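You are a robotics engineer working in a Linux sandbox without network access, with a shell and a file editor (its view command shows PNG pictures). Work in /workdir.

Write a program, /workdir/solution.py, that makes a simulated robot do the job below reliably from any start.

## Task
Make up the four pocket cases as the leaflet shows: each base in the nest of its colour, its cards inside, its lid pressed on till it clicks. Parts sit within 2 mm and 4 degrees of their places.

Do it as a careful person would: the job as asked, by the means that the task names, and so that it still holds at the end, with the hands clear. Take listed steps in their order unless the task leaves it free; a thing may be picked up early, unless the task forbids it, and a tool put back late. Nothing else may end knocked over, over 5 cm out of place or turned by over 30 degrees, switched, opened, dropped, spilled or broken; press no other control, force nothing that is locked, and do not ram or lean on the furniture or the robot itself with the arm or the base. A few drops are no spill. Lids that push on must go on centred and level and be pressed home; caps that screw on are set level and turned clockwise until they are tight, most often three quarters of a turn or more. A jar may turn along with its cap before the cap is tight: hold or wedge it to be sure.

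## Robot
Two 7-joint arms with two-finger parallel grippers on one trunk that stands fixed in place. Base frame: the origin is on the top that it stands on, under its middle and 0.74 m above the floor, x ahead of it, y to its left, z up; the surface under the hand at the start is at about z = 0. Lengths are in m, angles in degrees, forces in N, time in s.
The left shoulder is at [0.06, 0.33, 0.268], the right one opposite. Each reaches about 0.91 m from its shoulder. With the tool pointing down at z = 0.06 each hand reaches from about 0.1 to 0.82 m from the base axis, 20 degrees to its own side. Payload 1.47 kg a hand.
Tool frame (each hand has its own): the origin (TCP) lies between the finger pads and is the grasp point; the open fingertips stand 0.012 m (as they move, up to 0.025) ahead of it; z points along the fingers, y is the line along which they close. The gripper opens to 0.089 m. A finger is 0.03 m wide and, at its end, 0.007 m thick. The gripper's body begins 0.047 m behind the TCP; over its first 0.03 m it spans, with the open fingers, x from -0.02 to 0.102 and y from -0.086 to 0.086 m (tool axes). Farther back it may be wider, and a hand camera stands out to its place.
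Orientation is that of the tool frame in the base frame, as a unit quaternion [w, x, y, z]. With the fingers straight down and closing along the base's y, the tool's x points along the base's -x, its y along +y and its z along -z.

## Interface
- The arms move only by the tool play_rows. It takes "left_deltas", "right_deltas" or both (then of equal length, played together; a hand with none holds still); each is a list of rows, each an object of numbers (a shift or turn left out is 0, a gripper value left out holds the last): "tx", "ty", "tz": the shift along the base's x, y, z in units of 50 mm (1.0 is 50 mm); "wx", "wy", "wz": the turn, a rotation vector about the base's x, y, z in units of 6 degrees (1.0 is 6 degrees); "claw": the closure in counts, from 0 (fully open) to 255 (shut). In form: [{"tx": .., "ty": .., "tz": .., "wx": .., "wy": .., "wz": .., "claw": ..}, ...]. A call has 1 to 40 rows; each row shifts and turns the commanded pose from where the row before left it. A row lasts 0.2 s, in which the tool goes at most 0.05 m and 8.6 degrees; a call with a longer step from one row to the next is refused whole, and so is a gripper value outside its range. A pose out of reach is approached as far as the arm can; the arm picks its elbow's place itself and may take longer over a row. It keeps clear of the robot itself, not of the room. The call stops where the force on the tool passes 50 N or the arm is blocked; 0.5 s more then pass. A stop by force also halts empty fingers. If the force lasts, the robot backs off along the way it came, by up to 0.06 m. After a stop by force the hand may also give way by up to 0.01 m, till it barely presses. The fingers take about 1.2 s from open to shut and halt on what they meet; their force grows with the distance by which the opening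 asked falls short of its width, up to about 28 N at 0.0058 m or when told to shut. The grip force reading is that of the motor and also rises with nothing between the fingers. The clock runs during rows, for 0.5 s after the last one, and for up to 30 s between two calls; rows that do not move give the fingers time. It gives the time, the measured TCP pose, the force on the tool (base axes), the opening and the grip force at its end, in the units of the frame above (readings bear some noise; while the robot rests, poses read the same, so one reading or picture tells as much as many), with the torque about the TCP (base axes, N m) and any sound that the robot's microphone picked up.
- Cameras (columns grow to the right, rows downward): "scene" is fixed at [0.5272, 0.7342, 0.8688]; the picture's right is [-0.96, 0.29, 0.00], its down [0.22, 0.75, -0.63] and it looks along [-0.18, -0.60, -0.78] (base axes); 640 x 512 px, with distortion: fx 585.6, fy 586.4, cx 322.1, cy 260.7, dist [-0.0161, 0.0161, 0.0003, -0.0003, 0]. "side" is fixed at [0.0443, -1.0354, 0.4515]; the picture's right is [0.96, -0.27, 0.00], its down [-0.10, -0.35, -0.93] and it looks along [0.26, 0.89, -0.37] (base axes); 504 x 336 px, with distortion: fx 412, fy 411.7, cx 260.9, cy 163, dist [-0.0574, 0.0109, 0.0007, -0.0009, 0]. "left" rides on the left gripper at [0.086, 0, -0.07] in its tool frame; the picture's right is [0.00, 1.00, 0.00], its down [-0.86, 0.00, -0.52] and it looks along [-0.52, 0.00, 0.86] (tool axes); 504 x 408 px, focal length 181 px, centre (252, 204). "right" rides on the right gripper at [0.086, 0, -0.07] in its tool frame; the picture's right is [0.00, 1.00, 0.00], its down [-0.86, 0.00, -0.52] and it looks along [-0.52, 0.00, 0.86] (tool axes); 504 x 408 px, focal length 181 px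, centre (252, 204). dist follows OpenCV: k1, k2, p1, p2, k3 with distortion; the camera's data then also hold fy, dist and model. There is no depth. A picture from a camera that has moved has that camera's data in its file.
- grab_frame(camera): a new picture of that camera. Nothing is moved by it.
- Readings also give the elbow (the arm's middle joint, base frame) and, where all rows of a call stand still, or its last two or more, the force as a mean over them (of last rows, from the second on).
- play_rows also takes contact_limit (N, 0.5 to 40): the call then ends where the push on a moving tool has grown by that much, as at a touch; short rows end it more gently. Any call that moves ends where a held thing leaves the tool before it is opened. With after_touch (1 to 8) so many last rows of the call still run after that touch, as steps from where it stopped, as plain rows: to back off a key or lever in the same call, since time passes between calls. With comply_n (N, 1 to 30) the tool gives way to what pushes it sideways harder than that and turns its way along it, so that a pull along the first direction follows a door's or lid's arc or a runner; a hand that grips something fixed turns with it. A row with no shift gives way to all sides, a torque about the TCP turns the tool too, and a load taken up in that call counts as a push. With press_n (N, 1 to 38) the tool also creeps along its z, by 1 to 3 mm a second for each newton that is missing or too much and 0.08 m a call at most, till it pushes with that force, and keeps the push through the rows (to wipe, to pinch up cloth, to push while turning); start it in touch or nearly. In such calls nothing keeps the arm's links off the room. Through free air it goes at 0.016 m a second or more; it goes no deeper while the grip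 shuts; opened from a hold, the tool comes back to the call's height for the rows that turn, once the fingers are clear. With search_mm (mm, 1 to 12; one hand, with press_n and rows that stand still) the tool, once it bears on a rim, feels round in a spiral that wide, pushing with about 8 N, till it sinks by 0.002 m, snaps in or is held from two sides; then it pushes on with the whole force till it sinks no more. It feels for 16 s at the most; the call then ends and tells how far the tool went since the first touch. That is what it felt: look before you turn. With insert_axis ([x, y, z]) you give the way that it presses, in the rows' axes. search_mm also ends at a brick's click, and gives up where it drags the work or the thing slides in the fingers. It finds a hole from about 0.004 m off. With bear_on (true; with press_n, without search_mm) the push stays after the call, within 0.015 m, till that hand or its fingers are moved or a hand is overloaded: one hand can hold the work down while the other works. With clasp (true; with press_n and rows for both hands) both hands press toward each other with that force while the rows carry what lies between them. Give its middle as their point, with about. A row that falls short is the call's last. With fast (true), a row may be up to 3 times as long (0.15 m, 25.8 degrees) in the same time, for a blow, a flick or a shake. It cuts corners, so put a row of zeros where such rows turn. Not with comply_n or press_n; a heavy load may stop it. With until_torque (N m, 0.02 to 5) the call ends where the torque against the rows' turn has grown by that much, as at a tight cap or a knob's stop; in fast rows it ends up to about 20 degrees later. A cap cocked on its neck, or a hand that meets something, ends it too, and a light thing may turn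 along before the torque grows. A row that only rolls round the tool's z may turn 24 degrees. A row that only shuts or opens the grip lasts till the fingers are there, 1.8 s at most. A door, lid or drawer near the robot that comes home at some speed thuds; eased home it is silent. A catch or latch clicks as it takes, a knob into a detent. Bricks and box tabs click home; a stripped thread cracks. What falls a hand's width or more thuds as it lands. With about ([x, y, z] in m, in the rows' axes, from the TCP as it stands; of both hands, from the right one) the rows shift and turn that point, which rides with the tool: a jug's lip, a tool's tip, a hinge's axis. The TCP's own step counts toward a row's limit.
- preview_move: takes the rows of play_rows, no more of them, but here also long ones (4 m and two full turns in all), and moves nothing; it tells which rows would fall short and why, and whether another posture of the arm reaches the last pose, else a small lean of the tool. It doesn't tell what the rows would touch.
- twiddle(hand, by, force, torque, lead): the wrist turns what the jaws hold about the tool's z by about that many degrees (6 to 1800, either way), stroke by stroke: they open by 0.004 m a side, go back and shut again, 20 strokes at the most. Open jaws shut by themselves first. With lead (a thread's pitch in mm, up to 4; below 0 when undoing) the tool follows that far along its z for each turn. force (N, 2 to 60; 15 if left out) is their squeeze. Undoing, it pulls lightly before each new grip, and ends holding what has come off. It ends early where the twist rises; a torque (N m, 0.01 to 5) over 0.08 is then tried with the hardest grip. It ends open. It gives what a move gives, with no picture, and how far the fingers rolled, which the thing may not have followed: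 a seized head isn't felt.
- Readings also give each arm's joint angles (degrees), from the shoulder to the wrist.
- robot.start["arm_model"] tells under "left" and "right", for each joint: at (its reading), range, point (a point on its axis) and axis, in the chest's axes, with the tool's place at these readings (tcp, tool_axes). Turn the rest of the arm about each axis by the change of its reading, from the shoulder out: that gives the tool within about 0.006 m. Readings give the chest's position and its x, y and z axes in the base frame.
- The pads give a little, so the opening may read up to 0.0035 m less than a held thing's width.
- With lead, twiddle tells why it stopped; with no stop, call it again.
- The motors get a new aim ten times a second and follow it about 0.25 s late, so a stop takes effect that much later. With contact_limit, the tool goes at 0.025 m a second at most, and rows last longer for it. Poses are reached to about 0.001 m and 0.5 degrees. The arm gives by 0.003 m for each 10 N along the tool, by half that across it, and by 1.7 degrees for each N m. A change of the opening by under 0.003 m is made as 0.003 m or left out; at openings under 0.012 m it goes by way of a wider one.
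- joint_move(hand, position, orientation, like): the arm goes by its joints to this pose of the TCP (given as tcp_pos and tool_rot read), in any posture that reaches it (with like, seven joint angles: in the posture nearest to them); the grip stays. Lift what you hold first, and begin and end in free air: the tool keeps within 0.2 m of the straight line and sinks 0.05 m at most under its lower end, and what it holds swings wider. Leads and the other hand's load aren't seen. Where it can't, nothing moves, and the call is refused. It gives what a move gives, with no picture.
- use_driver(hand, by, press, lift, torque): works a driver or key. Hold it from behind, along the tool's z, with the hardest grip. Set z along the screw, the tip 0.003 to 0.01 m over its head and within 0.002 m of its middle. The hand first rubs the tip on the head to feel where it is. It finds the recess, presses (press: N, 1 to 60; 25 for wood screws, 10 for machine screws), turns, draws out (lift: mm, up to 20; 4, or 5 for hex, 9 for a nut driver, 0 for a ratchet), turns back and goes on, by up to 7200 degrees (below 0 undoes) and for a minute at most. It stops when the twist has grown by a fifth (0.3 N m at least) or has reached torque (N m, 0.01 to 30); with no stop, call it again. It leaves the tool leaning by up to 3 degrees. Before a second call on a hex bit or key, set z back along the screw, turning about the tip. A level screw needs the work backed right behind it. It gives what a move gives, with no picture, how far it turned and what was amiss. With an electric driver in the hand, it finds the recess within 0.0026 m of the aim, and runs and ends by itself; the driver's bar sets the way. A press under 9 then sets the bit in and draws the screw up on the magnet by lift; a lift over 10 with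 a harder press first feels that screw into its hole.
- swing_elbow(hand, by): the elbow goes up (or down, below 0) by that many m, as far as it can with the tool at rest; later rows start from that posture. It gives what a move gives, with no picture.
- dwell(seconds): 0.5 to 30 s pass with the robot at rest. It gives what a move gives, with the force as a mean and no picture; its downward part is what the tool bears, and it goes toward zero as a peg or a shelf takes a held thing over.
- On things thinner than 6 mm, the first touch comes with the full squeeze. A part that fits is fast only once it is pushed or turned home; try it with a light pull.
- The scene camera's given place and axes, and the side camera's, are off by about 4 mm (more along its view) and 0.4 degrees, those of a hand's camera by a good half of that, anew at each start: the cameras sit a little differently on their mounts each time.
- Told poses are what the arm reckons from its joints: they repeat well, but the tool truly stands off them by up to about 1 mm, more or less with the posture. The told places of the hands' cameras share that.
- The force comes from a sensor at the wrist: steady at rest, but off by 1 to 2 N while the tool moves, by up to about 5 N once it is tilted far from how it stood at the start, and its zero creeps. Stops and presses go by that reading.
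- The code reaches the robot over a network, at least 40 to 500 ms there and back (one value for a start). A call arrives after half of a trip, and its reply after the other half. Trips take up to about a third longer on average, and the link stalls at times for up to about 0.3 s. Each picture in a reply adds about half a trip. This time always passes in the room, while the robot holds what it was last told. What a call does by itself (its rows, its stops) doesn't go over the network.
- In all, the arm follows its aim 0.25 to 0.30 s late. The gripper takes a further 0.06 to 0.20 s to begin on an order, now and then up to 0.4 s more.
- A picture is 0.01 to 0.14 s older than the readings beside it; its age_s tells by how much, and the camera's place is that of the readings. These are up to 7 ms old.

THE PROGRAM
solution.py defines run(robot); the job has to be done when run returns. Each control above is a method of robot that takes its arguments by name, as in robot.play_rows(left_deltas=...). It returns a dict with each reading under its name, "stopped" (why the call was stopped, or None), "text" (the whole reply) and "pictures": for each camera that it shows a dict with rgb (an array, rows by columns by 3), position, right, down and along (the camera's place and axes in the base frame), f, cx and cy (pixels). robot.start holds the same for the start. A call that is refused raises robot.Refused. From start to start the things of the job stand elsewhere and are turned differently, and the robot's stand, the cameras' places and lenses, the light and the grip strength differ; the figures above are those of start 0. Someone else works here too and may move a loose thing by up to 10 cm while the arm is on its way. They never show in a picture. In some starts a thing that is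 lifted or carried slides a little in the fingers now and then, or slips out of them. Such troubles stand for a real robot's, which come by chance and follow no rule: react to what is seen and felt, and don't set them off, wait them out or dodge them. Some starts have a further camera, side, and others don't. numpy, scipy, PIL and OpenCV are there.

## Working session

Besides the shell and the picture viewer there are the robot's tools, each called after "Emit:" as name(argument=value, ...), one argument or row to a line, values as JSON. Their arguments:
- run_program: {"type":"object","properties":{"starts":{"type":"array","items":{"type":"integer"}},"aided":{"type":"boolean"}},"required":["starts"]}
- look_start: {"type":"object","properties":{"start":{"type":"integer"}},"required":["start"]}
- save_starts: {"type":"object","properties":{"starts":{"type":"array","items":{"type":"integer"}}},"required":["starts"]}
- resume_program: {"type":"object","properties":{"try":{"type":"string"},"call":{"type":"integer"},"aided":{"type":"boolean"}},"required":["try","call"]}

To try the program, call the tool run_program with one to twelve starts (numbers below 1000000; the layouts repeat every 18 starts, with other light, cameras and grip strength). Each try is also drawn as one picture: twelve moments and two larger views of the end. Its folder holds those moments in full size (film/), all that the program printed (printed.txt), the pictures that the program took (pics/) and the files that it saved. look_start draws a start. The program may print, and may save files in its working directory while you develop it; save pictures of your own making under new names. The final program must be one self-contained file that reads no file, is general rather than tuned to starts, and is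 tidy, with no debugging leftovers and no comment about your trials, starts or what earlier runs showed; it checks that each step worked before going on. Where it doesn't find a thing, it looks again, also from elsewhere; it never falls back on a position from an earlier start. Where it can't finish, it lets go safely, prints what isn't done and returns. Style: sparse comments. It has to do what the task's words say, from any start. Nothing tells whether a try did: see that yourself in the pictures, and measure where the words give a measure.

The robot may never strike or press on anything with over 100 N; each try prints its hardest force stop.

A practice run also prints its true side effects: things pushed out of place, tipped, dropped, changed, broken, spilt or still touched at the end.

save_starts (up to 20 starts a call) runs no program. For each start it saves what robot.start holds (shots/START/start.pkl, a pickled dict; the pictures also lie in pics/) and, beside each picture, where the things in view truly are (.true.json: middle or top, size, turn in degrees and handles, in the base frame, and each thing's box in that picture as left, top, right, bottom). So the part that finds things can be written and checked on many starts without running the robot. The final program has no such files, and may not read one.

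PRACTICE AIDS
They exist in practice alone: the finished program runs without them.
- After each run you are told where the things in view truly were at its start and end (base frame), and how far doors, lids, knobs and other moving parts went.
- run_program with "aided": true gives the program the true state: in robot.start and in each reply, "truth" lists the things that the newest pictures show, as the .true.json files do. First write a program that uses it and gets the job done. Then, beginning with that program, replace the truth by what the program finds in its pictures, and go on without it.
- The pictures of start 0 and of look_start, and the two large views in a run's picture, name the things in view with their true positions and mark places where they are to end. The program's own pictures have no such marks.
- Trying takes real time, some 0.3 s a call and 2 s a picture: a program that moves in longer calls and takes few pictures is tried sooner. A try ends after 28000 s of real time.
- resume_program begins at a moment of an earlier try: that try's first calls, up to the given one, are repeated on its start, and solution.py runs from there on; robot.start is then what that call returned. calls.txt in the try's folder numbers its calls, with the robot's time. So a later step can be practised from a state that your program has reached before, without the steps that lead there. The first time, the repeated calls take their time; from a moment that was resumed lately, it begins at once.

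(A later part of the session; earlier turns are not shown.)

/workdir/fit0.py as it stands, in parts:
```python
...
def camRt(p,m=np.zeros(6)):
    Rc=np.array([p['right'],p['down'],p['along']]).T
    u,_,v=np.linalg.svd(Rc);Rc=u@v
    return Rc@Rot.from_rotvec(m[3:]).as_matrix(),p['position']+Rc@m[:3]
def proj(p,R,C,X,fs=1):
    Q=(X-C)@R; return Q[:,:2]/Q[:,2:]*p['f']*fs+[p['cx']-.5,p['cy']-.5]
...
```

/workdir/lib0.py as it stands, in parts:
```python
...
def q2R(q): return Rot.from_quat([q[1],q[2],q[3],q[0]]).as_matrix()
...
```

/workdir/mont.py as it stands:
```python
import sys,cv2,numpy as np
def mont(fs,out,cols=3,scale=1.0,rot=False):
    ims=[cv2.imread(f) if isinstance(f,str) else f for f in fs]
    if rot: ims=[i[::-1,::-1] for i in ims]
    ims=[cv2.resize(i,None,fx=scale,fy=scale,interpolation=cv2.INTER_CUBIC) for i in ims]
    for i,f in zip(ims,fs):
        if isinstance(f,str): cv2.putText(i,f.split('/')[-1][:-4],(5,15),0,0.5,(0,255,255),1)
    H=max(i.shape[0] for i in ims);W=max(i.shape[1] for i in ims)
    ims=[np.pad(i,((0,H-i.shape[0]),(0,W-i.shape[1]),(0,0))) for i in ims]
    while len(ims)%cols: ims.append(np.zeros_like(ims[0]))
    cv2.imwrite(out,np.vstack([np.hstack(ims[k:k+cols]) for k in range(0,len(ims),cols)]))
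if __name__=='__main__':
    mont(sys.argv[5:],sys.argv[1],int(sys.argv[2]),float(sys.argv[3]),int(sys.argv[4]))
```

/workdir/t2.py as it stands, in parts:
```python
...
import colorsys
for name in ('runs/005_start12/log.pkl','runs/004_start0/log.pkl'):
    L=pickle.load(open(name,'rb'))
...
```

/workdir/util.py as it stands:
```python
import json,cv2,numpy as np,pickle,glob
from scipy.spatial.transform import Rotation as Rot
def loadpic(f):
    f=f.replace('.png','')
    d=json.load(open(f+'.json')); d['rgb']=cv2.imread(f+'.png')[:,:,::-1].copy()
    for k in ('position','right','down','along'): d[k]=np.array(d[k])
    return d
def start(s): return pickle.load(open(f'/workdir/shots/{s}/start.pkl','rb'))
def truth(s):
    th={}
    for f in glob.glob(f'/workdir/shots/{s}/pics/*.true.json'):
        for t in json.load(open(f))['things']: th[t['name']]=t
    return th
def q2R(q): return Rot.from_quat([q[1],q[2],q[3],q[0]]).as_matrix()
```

```bash
cd /workdir; python3 - <<'E'
import pickle,collections,re
P=pickle.load(open('runs/007_start6/prev.pkl','rb'))
for x in P:
    if x[5]<0.15 and (x[0],x[1]) in((3,'yellow pack'),(7,'teal pack'),(11,'pink pack'),(15,'red base'),(15,'green lid')): print(x[:5],float(x[5]),x[6:9],x[9][30:170])
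print([x for x in P if x[0]==14 and 'teal' in x[1]][:16:2])
E
cat runs/007_start6/solution.py; head -30 runs/006_start12/calls.txt | cut -c1-200
```

```text
(7, 'teal pack', 0.118, 0.441, 'left') 0.125 (62, 288, 0) w 5, 6 (row 5: the arm would meet the robot's body; short by 0.026 m and 0.0 degrees; no clear posture reaches the last pose from here; it d
(7, 'teal pack', 0.118, 0.441, 'left') 0.125 (62, 288, -15) w 6 (row 6: the arm would meet the robot's body; short by 0.058 m and 0.0 degrees; no clear posture reaches the last pose from here; it does
(7, 'teal pack', 0.118, 0.441, 'left') 0.125 (62, 288, -30) w 6 (row 6: the arm would meet the robot's body; short by 0.026 m and 0.0 degrees; no clear posture reaches the last pose from here; it does
(7, 'teal pack', 0.118, 0.441, 'left') 0.125 (62, 288, -42) w 6 (row 6: the arm would meet the robot's body; short by 0.009 m and 0.0 degrees; no clear posture reaches the last pose from here; it does
(7, 'teal pack', 0.118, 0.441, 'left') 0.125 (62, 108, 0) w 5, 6 (row 5: the arm would meet the robot's body; short by 0.026 m and 0.0 degrees; no clear posture reaches the last pose from here; it d
(7, 'teal pack', 0.118, 0.441, 'left') 0.125 (62, 108, -15) w 5, 6 (row 5: joint 2, 4 at its end (1 is at the shoulder); short by 0.034 m and 3.0 degrees; no clear posture reaches the last pose from h
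(7, 'teal pack', 0.118, 0.441, 'left') 0.125 (62, 108, -30) w 5, 6 (row 5: the arm would meet the robot's body; short by 0.036 m and 5.0 degrees; no clear posture reaches the last pose from here; it d
(7, 'teal pack', 0.118, 0.441, 'left') 0.125 (62, 108, -42) w 5, 6 (row 5: the arm would meet the robot's body; short by 0.032 m and 7.0 degrees; no clear posture reaches the last pose from here; it d
(7, 'teal pack', 0.118, 0.441, 'left') 0.125 (62, 108, 15) w 6 (row 6: the arm would meet the robot's body; short by 0.06 m and 0.0 degrees; no clear posture reaches the last pose from here; it does 
(15, 'green lid', 0.187, 0.383, 'left') 0.138 (23, 98, 0) w 5, 6 (row 5: the arm would meet the robot's body; short by 0.019 m and 0.0 degrees; no clear posture reaches the last pose from here; it d
(15, 'green lid', 0.187, 0.383, 'left') 0.138 (23, 98, -15) w 5, 6 (row 5: the arm would meet the robot's body; short by 0.022 m and 2.0 degrees; no clear posture reaches the last pose from here; it d
(15, 'green lid', 0.187, 0.383, 'left') 0.138 (23, 98, -30) w 5, 6 (row 5: the arm would meet the robot's body; short by 0.013 m and 2.0 degrees; no clear posture reaches the last pose from here; it d
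(15, 'green lid', 0.187, 0.383, 'left') 0.138 (23, 98, -42) w 6 (row 6: the arm would meet the robot's body; short by 0.043 m and 0.0 degrees; no clear posture reaches the last pose from here; it does
(15, 'green lid', 0.187, 0.383, 'left') 0.138 (23, 278, 0) w 5, 6 (row 5: the arm would meet the robot's body; short by 0.019 m and 0.0 degrees; no clear posture reaches the last pose from here; it d
(15, 'green lid', 0.187, 0.383, 'left') 0.138 (23, 278, -15) w 6 (row 6: the arm would meet the robot's body; short by 0.061 m and 0.0 degrees; no clear posture reaches the last pose from here; it does
(15, 'green lid', 0.187, 0.383, 'left') 0.138 (23, 278, -30) w 6 (row 6: the arm would meet the robot's body; short by 0.028 m and 0.0 degrees; no clear posture reaches the last pose from here; it does
(15, 'green lid', 0.187, 0.383, 'left') 0.138 (23, 278, -42) w 6 (row 6: the arm would meet the robot's body; short by 0.029 m and 0.0 degrees; no clear posture reaches the last pose from here; it does
(3, 'yellow pack', 0.067, -0.204, 'right') 0.126 (87, 100, 0) ow 5, 6 (row 5: joint 2, 4 at its end (1 is at the shoulder); short by 0.02 m and 0.0 degrees; no clear posture reaches the last pose from h
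(3, 'yellow pack', 0.067, -0.204, 'right') 0.126 (87, 100, -15) ow 5, 6 (row 5: the arm would meet the robot's body; short by 0.028 m and 2.0 degrees; no clear posture reaches the last pose from here; it 
(3, 'yellow pack', 0.067, -0.204, 'right') 0.126 (87, 100, -30) ow 5, 6 (row 5: the arm would meet the robot's body; short by 0.029 m and 4.0 degrees; no clear posture reaches the last pose from here; it 
(3, 'yellow pack', 0.067, -0.204, 'right') 0.126 (87, 100, -42) ow 5, 6 (row 5: the arm would meet the robot's body; short by 0.02 m and 4.0 degrees; no clear posture reaches the last pose from here; it d
(3, 'yellow pack', 0.067, -0.204, 'right') 0.126 (87, 280, 0) ow 5, 6 (row 5: joint 2, 4 at its end (1 is at the shoulder); short by 0.018 m and 0.0 degrees; no clear posture reaches the last pose from 
(3, 'yellow pack', 0.067, -0.204, 'right') 0.126 (87, 280, -15) ow 5, 6 (row 5: the arm would meet the robot's body; short by 0.023 m and 2.0 degrees; no clear posture reaches the last pose from here; it 
(3, 'yellow pack', 0.067, -0.204, 'right') 0.126 (87, 280, -30) ow 6 (row 6: the arm would meet the robot's body; short by 0.026 m and 0.0 degrees; no clear posture reaches the last pose from here; it doe
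(3, 'yellow pack', 0.067, -0.204, 'right') 0.126 (87, 280, -42) ow 6 (row 6: the arm would meet the robot's body; short by 0.016 m and 0.0 degrees; no clear posture reaches the last pose from here; it doe
(11, 'pink pack', 0.036, -0.204, 'right') 0.128 (101, 46, 0) ow 4, 5, 6 (row 4: the arm would meet the robot's body; short by 0.028 m and 2.0 degrees; no clear posture reaches the last pose from here; 
(11, 'pink pack', 0.036, -0.204, 'right') 0.128 (101, 46, -15) ow 4, 5, 6 (row 4: the arm would meet the robot's body; short by 0.028 m and 2.0 degrees; another posture of the arm reaches the last pose)
(11, 'pink pack', 0.036, -0.204, 'right') 0.128 (101, 46, -30) ow 4, 5, 6 (row 4: the arm would meet the robot's body; short by 0.028 m and 2.0 degrees; another posture of the arm reaches the last pose)
(11, 'pink pack', 0.036, -0.204, 'right') 0.128 (101, 46, -42) ow 4, 5, 6 (row 4: the arm would meet the robot's body; short by 0.028 m and 2.0 degrees; another posture of the arm reaches the last pose)
(11, 'pink pack', 0.036, -0.204, 'right') 0.128 (101, 226, 0) ow 4, 5, 6 (row 4: the arm would meet the robot's body; short by 0.043 m and 12.0 degrees; no clear posture reaches the last pose from here;
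(11, 'pink pack', 0.036, -0.204, 'right') 0.128 (101, 226, 15) ow 4, 5, 6 (row 4: the arm would meet the robot's body; short by 0.043 m and 12.0 degrees; another posture of the arm reaches the last pose)
(15, 'red base', 0.096, -0.217, 'right') 0.119 (72, 300, 0) ow 5, 6 (row 5: joint 2, 4 at its end (1 is at the shoulder); short by 0.024 m and 0.0 degrees; no clear posture reaches the last pose from 
(15, 'red base', 0.096, -0.217, 'right') 0.119 (72, 300, -15) ow 6 (row 6: the arm would meet the robot's body; short by 0.026 m and 0.0 degrees; no clear posture reaches the last pose from here)
(15, 'red base', 0.096, -0.217, 'right') 0.119 (72, 300, -30) ow 6 (row 6: the arm would meet the robot's body; short by 0.013 m and 0.0 degrees; no clear posture reaches the last pose from here; it doe
(15, 'red base', 0.096, -0.217, 'right') 0.119 (72, 300, -42) ow 6 (row 6: the arm would meet the robot's body; short by 0.01 m and 0.0 degrees; no clear posture reaches the last pose from here; it does
(15, 'red base', 0.096, -0.217, 'right') 0.119 (72, 120, 0) ow 5, 6 (row 5: joint 2, 4 at its end (1 is at the shoulder); short by 0.026 m and 0.0 degrees; no clear posture reaches the last pose from 
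(15, 'red base', 0.096, -0.217, 'right') 0.119 (72, 120, -15) ow 5, 6 (row 5: joint 2, 4 at its end (1 is at the shoulder); short by 0.047 m and 4.0 degrees; no clear posture reaches the last pose from 
(15, 'red base', 0.096, -0.217, 'right') 0.119 (72, 120, -30) ow 5, 6 (row 5: the arm would meet the robot's body; short by 0.047 m and 7.0 degrees; no clear posture reaches the last pose from here)
(15, 'red base', 0.096, -0.217, 'right') 0.119 (72, 120, -42) ow 5, 6 (row 5: the arm would meet the robot's body; short by 0.057 m and 11.0 degrees; no clear posture reaches the last pose from here)
(15, 'red base', 0.096, -0.217, 'right') 0.119 (72, 120, 15) ow 6 (row 6: joint 4 at its end (1 is at the shoulder); short by 0.028 m and 0.0 degrees; no clear posture reaches the last pose from here)
[(14, 'teal pack', 0.095, 0.035, 'left', np.float64(0.297), -83, 359, 0, "left hand would fall short: row 6 (row 6: the arm would meet the robot's body; short by 0.03 m and 0.0 degrees; no clear posture reaches the last pose from here)"), (14, 'teal pack', 0.095, 0.035, 'left', np.float64(0.297), -83, 359, -30, "left hand would fall short: row 6 (row 6: the arm would meet the robot's body; short by 0.036 m and 0.0 degrees; no clear posture reaches the last pose from here)"), (14, 'teal pack', 0.095, 0.035, 'left', np.float64(0.297), -83, 179, 0, "left hand would fall short: row 6 (row 6: the arm would meet the robot's body; short by 0.03 m and 0.0 degrees; no clear posture reaches the last pose from here)"), (14, 'teal pack', 0.095, 0.035, 'right', np.float64(0.367), 85, 191, 0, "right hand would fall short: row 6 (row 6: the arm would meet the robot's body; short by 0.029 m and 0.0 degrees; no clear posture reaches the last pose from here)")]
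import numpy as np, time, pickle
from scipy.spatial.transform import Rotation as Rot
def q2R(q): return Rot.from_quat([q[1],q[2],q[3],q[0]]).as_matrix()
def R2q(R):
    q=Rot.from_matrix(R).as_quat(); return [q[3],q[0],q[1],q[2]]
R0=np.array([[-1,0,0],[0,1,0],[0,0,-1.]])
def down(yaw=0,pitch=0):
    return Rot.from_euler('z',yaw,degrees=True).as_matrix()@Rot.from_euler('y',-pitch,degrees=True).as_matrix()@R0
class B:
    def __init__(s,robot): s.r=robot; s.last=robot.start; s.log=[]
    def pose(s,h): return np.array(s.last[h+'_tcp_pos']),q2R(s.last[h+'_tool_rot'])
    def move(s,h,p,R=None,claw=None,step=0.04,astep=8,hold=1,**kw):
        p0,Ra=s.pose(h)
        if R is None: R=Ra
        d=np.array(p)-p0; w=Rot.from_matrix(R@Ra.T).as_rotvec(degrees=True)
        n=int(max(1,np.ceil(np.linalg.norm(d)/step),np.ceil(np.linalg.norm(w)/astep)))
        row=dict(tx=d[0]/n/.05,ty=d[1]/n/.05,tz=d[2]/n/.05,wx=w[0]/n/6,wy=w[1]/n/6,wz=w[2]/n/6)
        if claw is not None: row['claw']=claw
        rows=[row]*n+[{}]*hold
        t=time.time()
        s.last=s.r.play_rows(**{h+'_deltas':rows},**kw)
        p1,R1=s.pose(h)
        print('move',h,np.round(p,4),'err mm',np.round((p1-p)*1000,1),'ang',np.round(Rot.from_matrix(R1@R.T).as_rotvec(degrees=True),2),s.last['stopped'],list(s.last['pictures']),'t',s.last['time_s'],'F',s.last[h+'_ft_force'],'op',s.last[h+'_opening'],s.last[h+'_grasp_force'],'J',s.last[h+'_joint angles'],'rt %.1f'%(time.time()-t))
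        return s.last
    def grab(s,c):
        g=s.r.grab_frame(camera=c); s.g=g; s.log.append(({k:v for k,v in s.last.items() if k!='pictures'},c,g['pictures'][c])); pickle.dump(s.log,open('log.pkl','wb')); return g["pictures"][c]

P=[(0, 'red base', 0.146, -0.161, -34.0), (0, 'blue base', 0.086, 0.192, 103.0), (0, 'pink pack', 0.231, -0.361, 208.0), (1, 'blue base', 0.144, 0.209, -48.0), (1, 'pink pack', 0.131, -0.194, -56.0), (1, 'red lid', 0.202, -0.418, 226.0), (1, 'green lid', 0.132, 0.458, 126.0), (2, 'red base', 0.114, -0.072, 87.0), (2, 'blue base', 0.215, 0.229, 178.0), (2, 'pink pack', 0.215, -0.184, 189.0), (2, 'teal pack', 0.268, 0.352, -69.0), (2, 'red lid', 0.22, -0.427, 64.0), (2, 'green lid', 0.109, 0.448, 212.0), (3, 'blue base', 0.274, 0.344, 113.0), (3, 'yellow pack', 0.067, -0.204, 187.0), (3, 'pink pack', 0.277, -0.282, 255.0), (3, 'teal pack', 0.176, 0.412, 100.0), (3, 'red lid', 0.148, 0.058, 112.0), (4, 'red base', 0.286, -0.354, 192.0), (4, 'blue base', 0.148, -0.002, -38.0), (4, 'pink pack', 0.252, -0.46, 5.0), (4, 'green lid', 0.143, 0.145, 122.0), (5, 'red lid', 0.122, -0.45, 221.0), (5, 'green lid', 0.241, 0.27, 84.0), (6, 'blue base', 0.134, 0.158, 176.0), (6, 'yellow pack', 0.259, -0.377, 56.0), (6, 'pink pack', 0.226, -0.21, 102.0), (6, 'green lid', 0.239, 0.376, 252.0), (7, 'red base', 0.136, -0.009, -65.0), (7, 'blue base', 0.26, 0.392, 240.0), (7, 'teal pack', 0.118, 0.441, -10.0), (7, 'red lid', 0.06, -0.14, 214.0), (7, 'black lid', 0.097, 0.12, 251.0), (8, 'red base', 0.12, -0.096, 186.0), (8, 'blue base', 0.215, 0.34, 131.0), (8, 'pink pack', 0.163, -0.198, -8.0), (8, 'teal pack', 0.019, 0.459, 89.0), (8, 'red lid', 0.227, -0.338, -43.0), (9, 'red base', 0.193, -0.207, 159.0), (9, 'teal pack', 0.218, 0.288, -21.0), (10, 'pink pack',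 0.199, -0.443, 126.0), (10, 'green lid', 0.12, 0.173, 19.0), (11, 'red base', 0.112, -0.009, -86.0), (11, 'blue base', 0.187, 0.248, 261.0), (11, 'pink pack', 0.036, -0.204, 147.0), (11, 'teal pack', 0.188, 0.372, -24.0), (11, 'red lid', 0.205, -0.367, 114.0), (12, 'blue base', 0.163, 0.165, 230.0), (12, 'pink pack', 0.124, 0.022, 37.0), (12, 'teal pack', 0.198, 0.473, 264.0), (12, 'red lid', 0.104, -0.193, -82.0), (13, 'blue base', 0.191, -0.186, 214.0), (13, 'blue lid', 0.163, 0.194, 89.0), (13, 'green lid', 0.0, 0.125, 221.0), (14, 'red base', 0.2, -0.324, 63.0), (14, 'pink pack', 0.145, -0.463, -66.0), (14, 'teal pack', 0.095, 0.035, -84.0), (14, 'green lid', 0.225, 0.237, 72.0), (15, 'red base', 0.096, -0.217, 12.0), (15, 'pink pack', 0.252, -0.384, -88.0), (15, 'black base', 0.232, -0.245, -79.0), (15, 'teal pack', 0.193, 0.24, 12.0), (15, 'green lid', 0.187, 0.383, 121.0), (16, 'red base', 0.108, 0.077, -8.0), (16, 'blue base', 0.239, 0.306, 163.0), (16, 'yellow pack', 0.291, -0.313, 211.0), (16, 'red lid', 0.154, -0.2, -58.0), (16, 'green lid', 0.185, 0.507, -47.0), (17, 'red base', 0.224, -0.436, 269.0), (17, 'white pack', 0.268, 0.25, -13.0), (17, 'blue base', 0.099, -0.181, 223.0), (17, 'pink pack', 0.103, -0.469, -44.0), (17, 'teal pack', 0.126, 0.031, 235.0)]

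SH={'left':np.array([.06,.33]),'right':np.array([.06,-.33])}
def pol(h,az,r,z): return np.r_[SH[h]+r*np.array([np.cos(np.radians(az)),np.sin(np.radians(az))]),z]
def like(h,az,j7=0): return [-az if h=='left' else az,-15,0,135,0,60,j7]
def run(robot):
    b=B(robot); out=[]
    def jm(h,az,r,z,j7=0):
        t=time.time()
        b.last=robot.joint_move(hand=h,position=list(pol(h,az,r,z)),orientation=R2q(down(az+180+(j7 if h=='left' else -j7))),like=like(h,az,j7)); print(h,b.last[h+'_joint angles'],b.last['time_s'],time.time()-t,b.last[h+'_tcp_pos'])
    b.last=robot.play_rows(left_deltas=[{'claw':50}],right_deltas=[{'claw':50}])
    for h,o in (('left','right'),('right','left')):
        jm(o,0,.3,.25);jm(o,80 if o=='left' else -80,.3,.25); jm(h,0,.33,.15)
        print(b.last['text'])
        p0,Rs=b.pose(h)
        for s,n,x,y,ax in P:
            d=np.array([x,y])-SH[h]; r=np.hypot(*d); az=np.degrees(np.arctan2(d[1],d[0]))
            if r>.8: continue
            for flip in (0,180):
                rel=(ax+flip-az)%360
                for pitch in (0,-15,-30,-42,15):
                    if r>.3 and pitch: continue
                    if pitch<0 and np.cos(np.radians(rel))<-.5 or pitch>0 and np.cos(np.radians(rel))>-.3: continue
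                    poses=[(pol(h,az*k,.33+(max(r,.3)-.33)*k,.15),down(az*k+180+(rel-180)*k)) for k in (.25,.5,.75,1)]
                    R=down(az+rel,pitch); g=np.array([x,y,.03])
                    poses+=[(g-R[:,2]*.06,R),(g,R)]
                    rows=[];pa,Ra=p0,Rs
                    for p,Rb in poses:
                        w=Rot.from_matrix(Rb@Ra.T).as_rotvec(degrees=True)/6; dd=(p-pa)/.05
                        rows.append(dict(zip('tx ty tz wx wy wz'.split(),map(float,np.r_[dd,w])))); pa,Ra=p,Rb
                    try: txt=robot.preview_move(**{h+'_deltas':rows})['text']
                    except robot.Refused as e: txt='REF '+str(e)
                    out.append((s,n,x,y,h,round(r,3),round(az),round(rel),pitch,txt))
                    if 'every row' in txt: break
    pickle.dump(out,open('prev.pkl','wb'))
1 2.1 s play_rows
2 3.9 s play_rows
3 5.7 s play_rows
4 7.0 s play_rows
5 8.4 s play_rows
6 10.6 s play_rows
7 11.8 s play_rows
8 13.5 s play_rows
9 14.8 s play_rows
10 16.2 s play_rows
11 18.6 s play_rows
12 21.0 s play_rows
13 21.2 s grab_frame
14 22.8 s play_rows
15 24.0 s play_rows
16 24.3 s grab_frame
17 26.7 s play_rows
18 27.0 s grab_frame
19 28.5 s play_rows
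20 28.7 s grab_frame
21 31.3 s play_rows
22 33.7 s play_rows
23 34.0 s grab_frame
24 35.3 s play_rows
25 36.5 s play_rows
26 36.8 s grab_frame
27 38.4 s play_rows
28 39.6 s play_rows
29 39.9 s grab_frame
30 41.4 s play_rows
```

```bash
cd /workdir; cat > t5.py <<'E'
from fit0 import *
from mont import mont
L=pickle.load(open('runs/004_start0/log.pkl','rb'))
def tip(w): return 0.012+np.sqrt(0.055**2-(0.035465-(0.0888-w)/2)**2)-0.042
ims=[]
for k in (5,16,17,18,19,21):
    d,h,p=L[k]; w=d[h+'_opening']; R,C=camRt(p); Rt=q2R(d[h+'_tool_rot']); t=np.array(d[h+'_tcp_pos'])
    im=cv2.resize((255*(p['rgb'][:,:,::-1]/255.)**.45).astype('u1'),None,fx=2,fy=2,interpolation=cv2.INTER_CUBIC)
    z=tip(w)
    for s in(-1,1):
        pad=[(x,s*(w/2+y),z-b) for x in(-.015,.015) for y,b in((0,0),(.007,0),(0,.04),(.014,.04))]
        link=[(x,s*y,zz) for x in(-.015,.015) for y,zz in((w/2,z-.035),(w/2+.016,z-.032),(w/2+.034,z-.05),(.06,-.075),(.02,-.075))]
        for V in(pad,link):
            uv=cv2.convexHull(((proj(p,R,C,np.array(V)@Rt.T+t)+.5)*2).astype(np.int32)); cv2.polylines(im,[uv],True,(0,255,255))
    cv2.putText(im,str(w),(10,400),0,1,(0,255,0)); ims.append(im[380:])
mont(ims,'a.png',2)
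E
python3 t5.py
```

```text
(no output)
```

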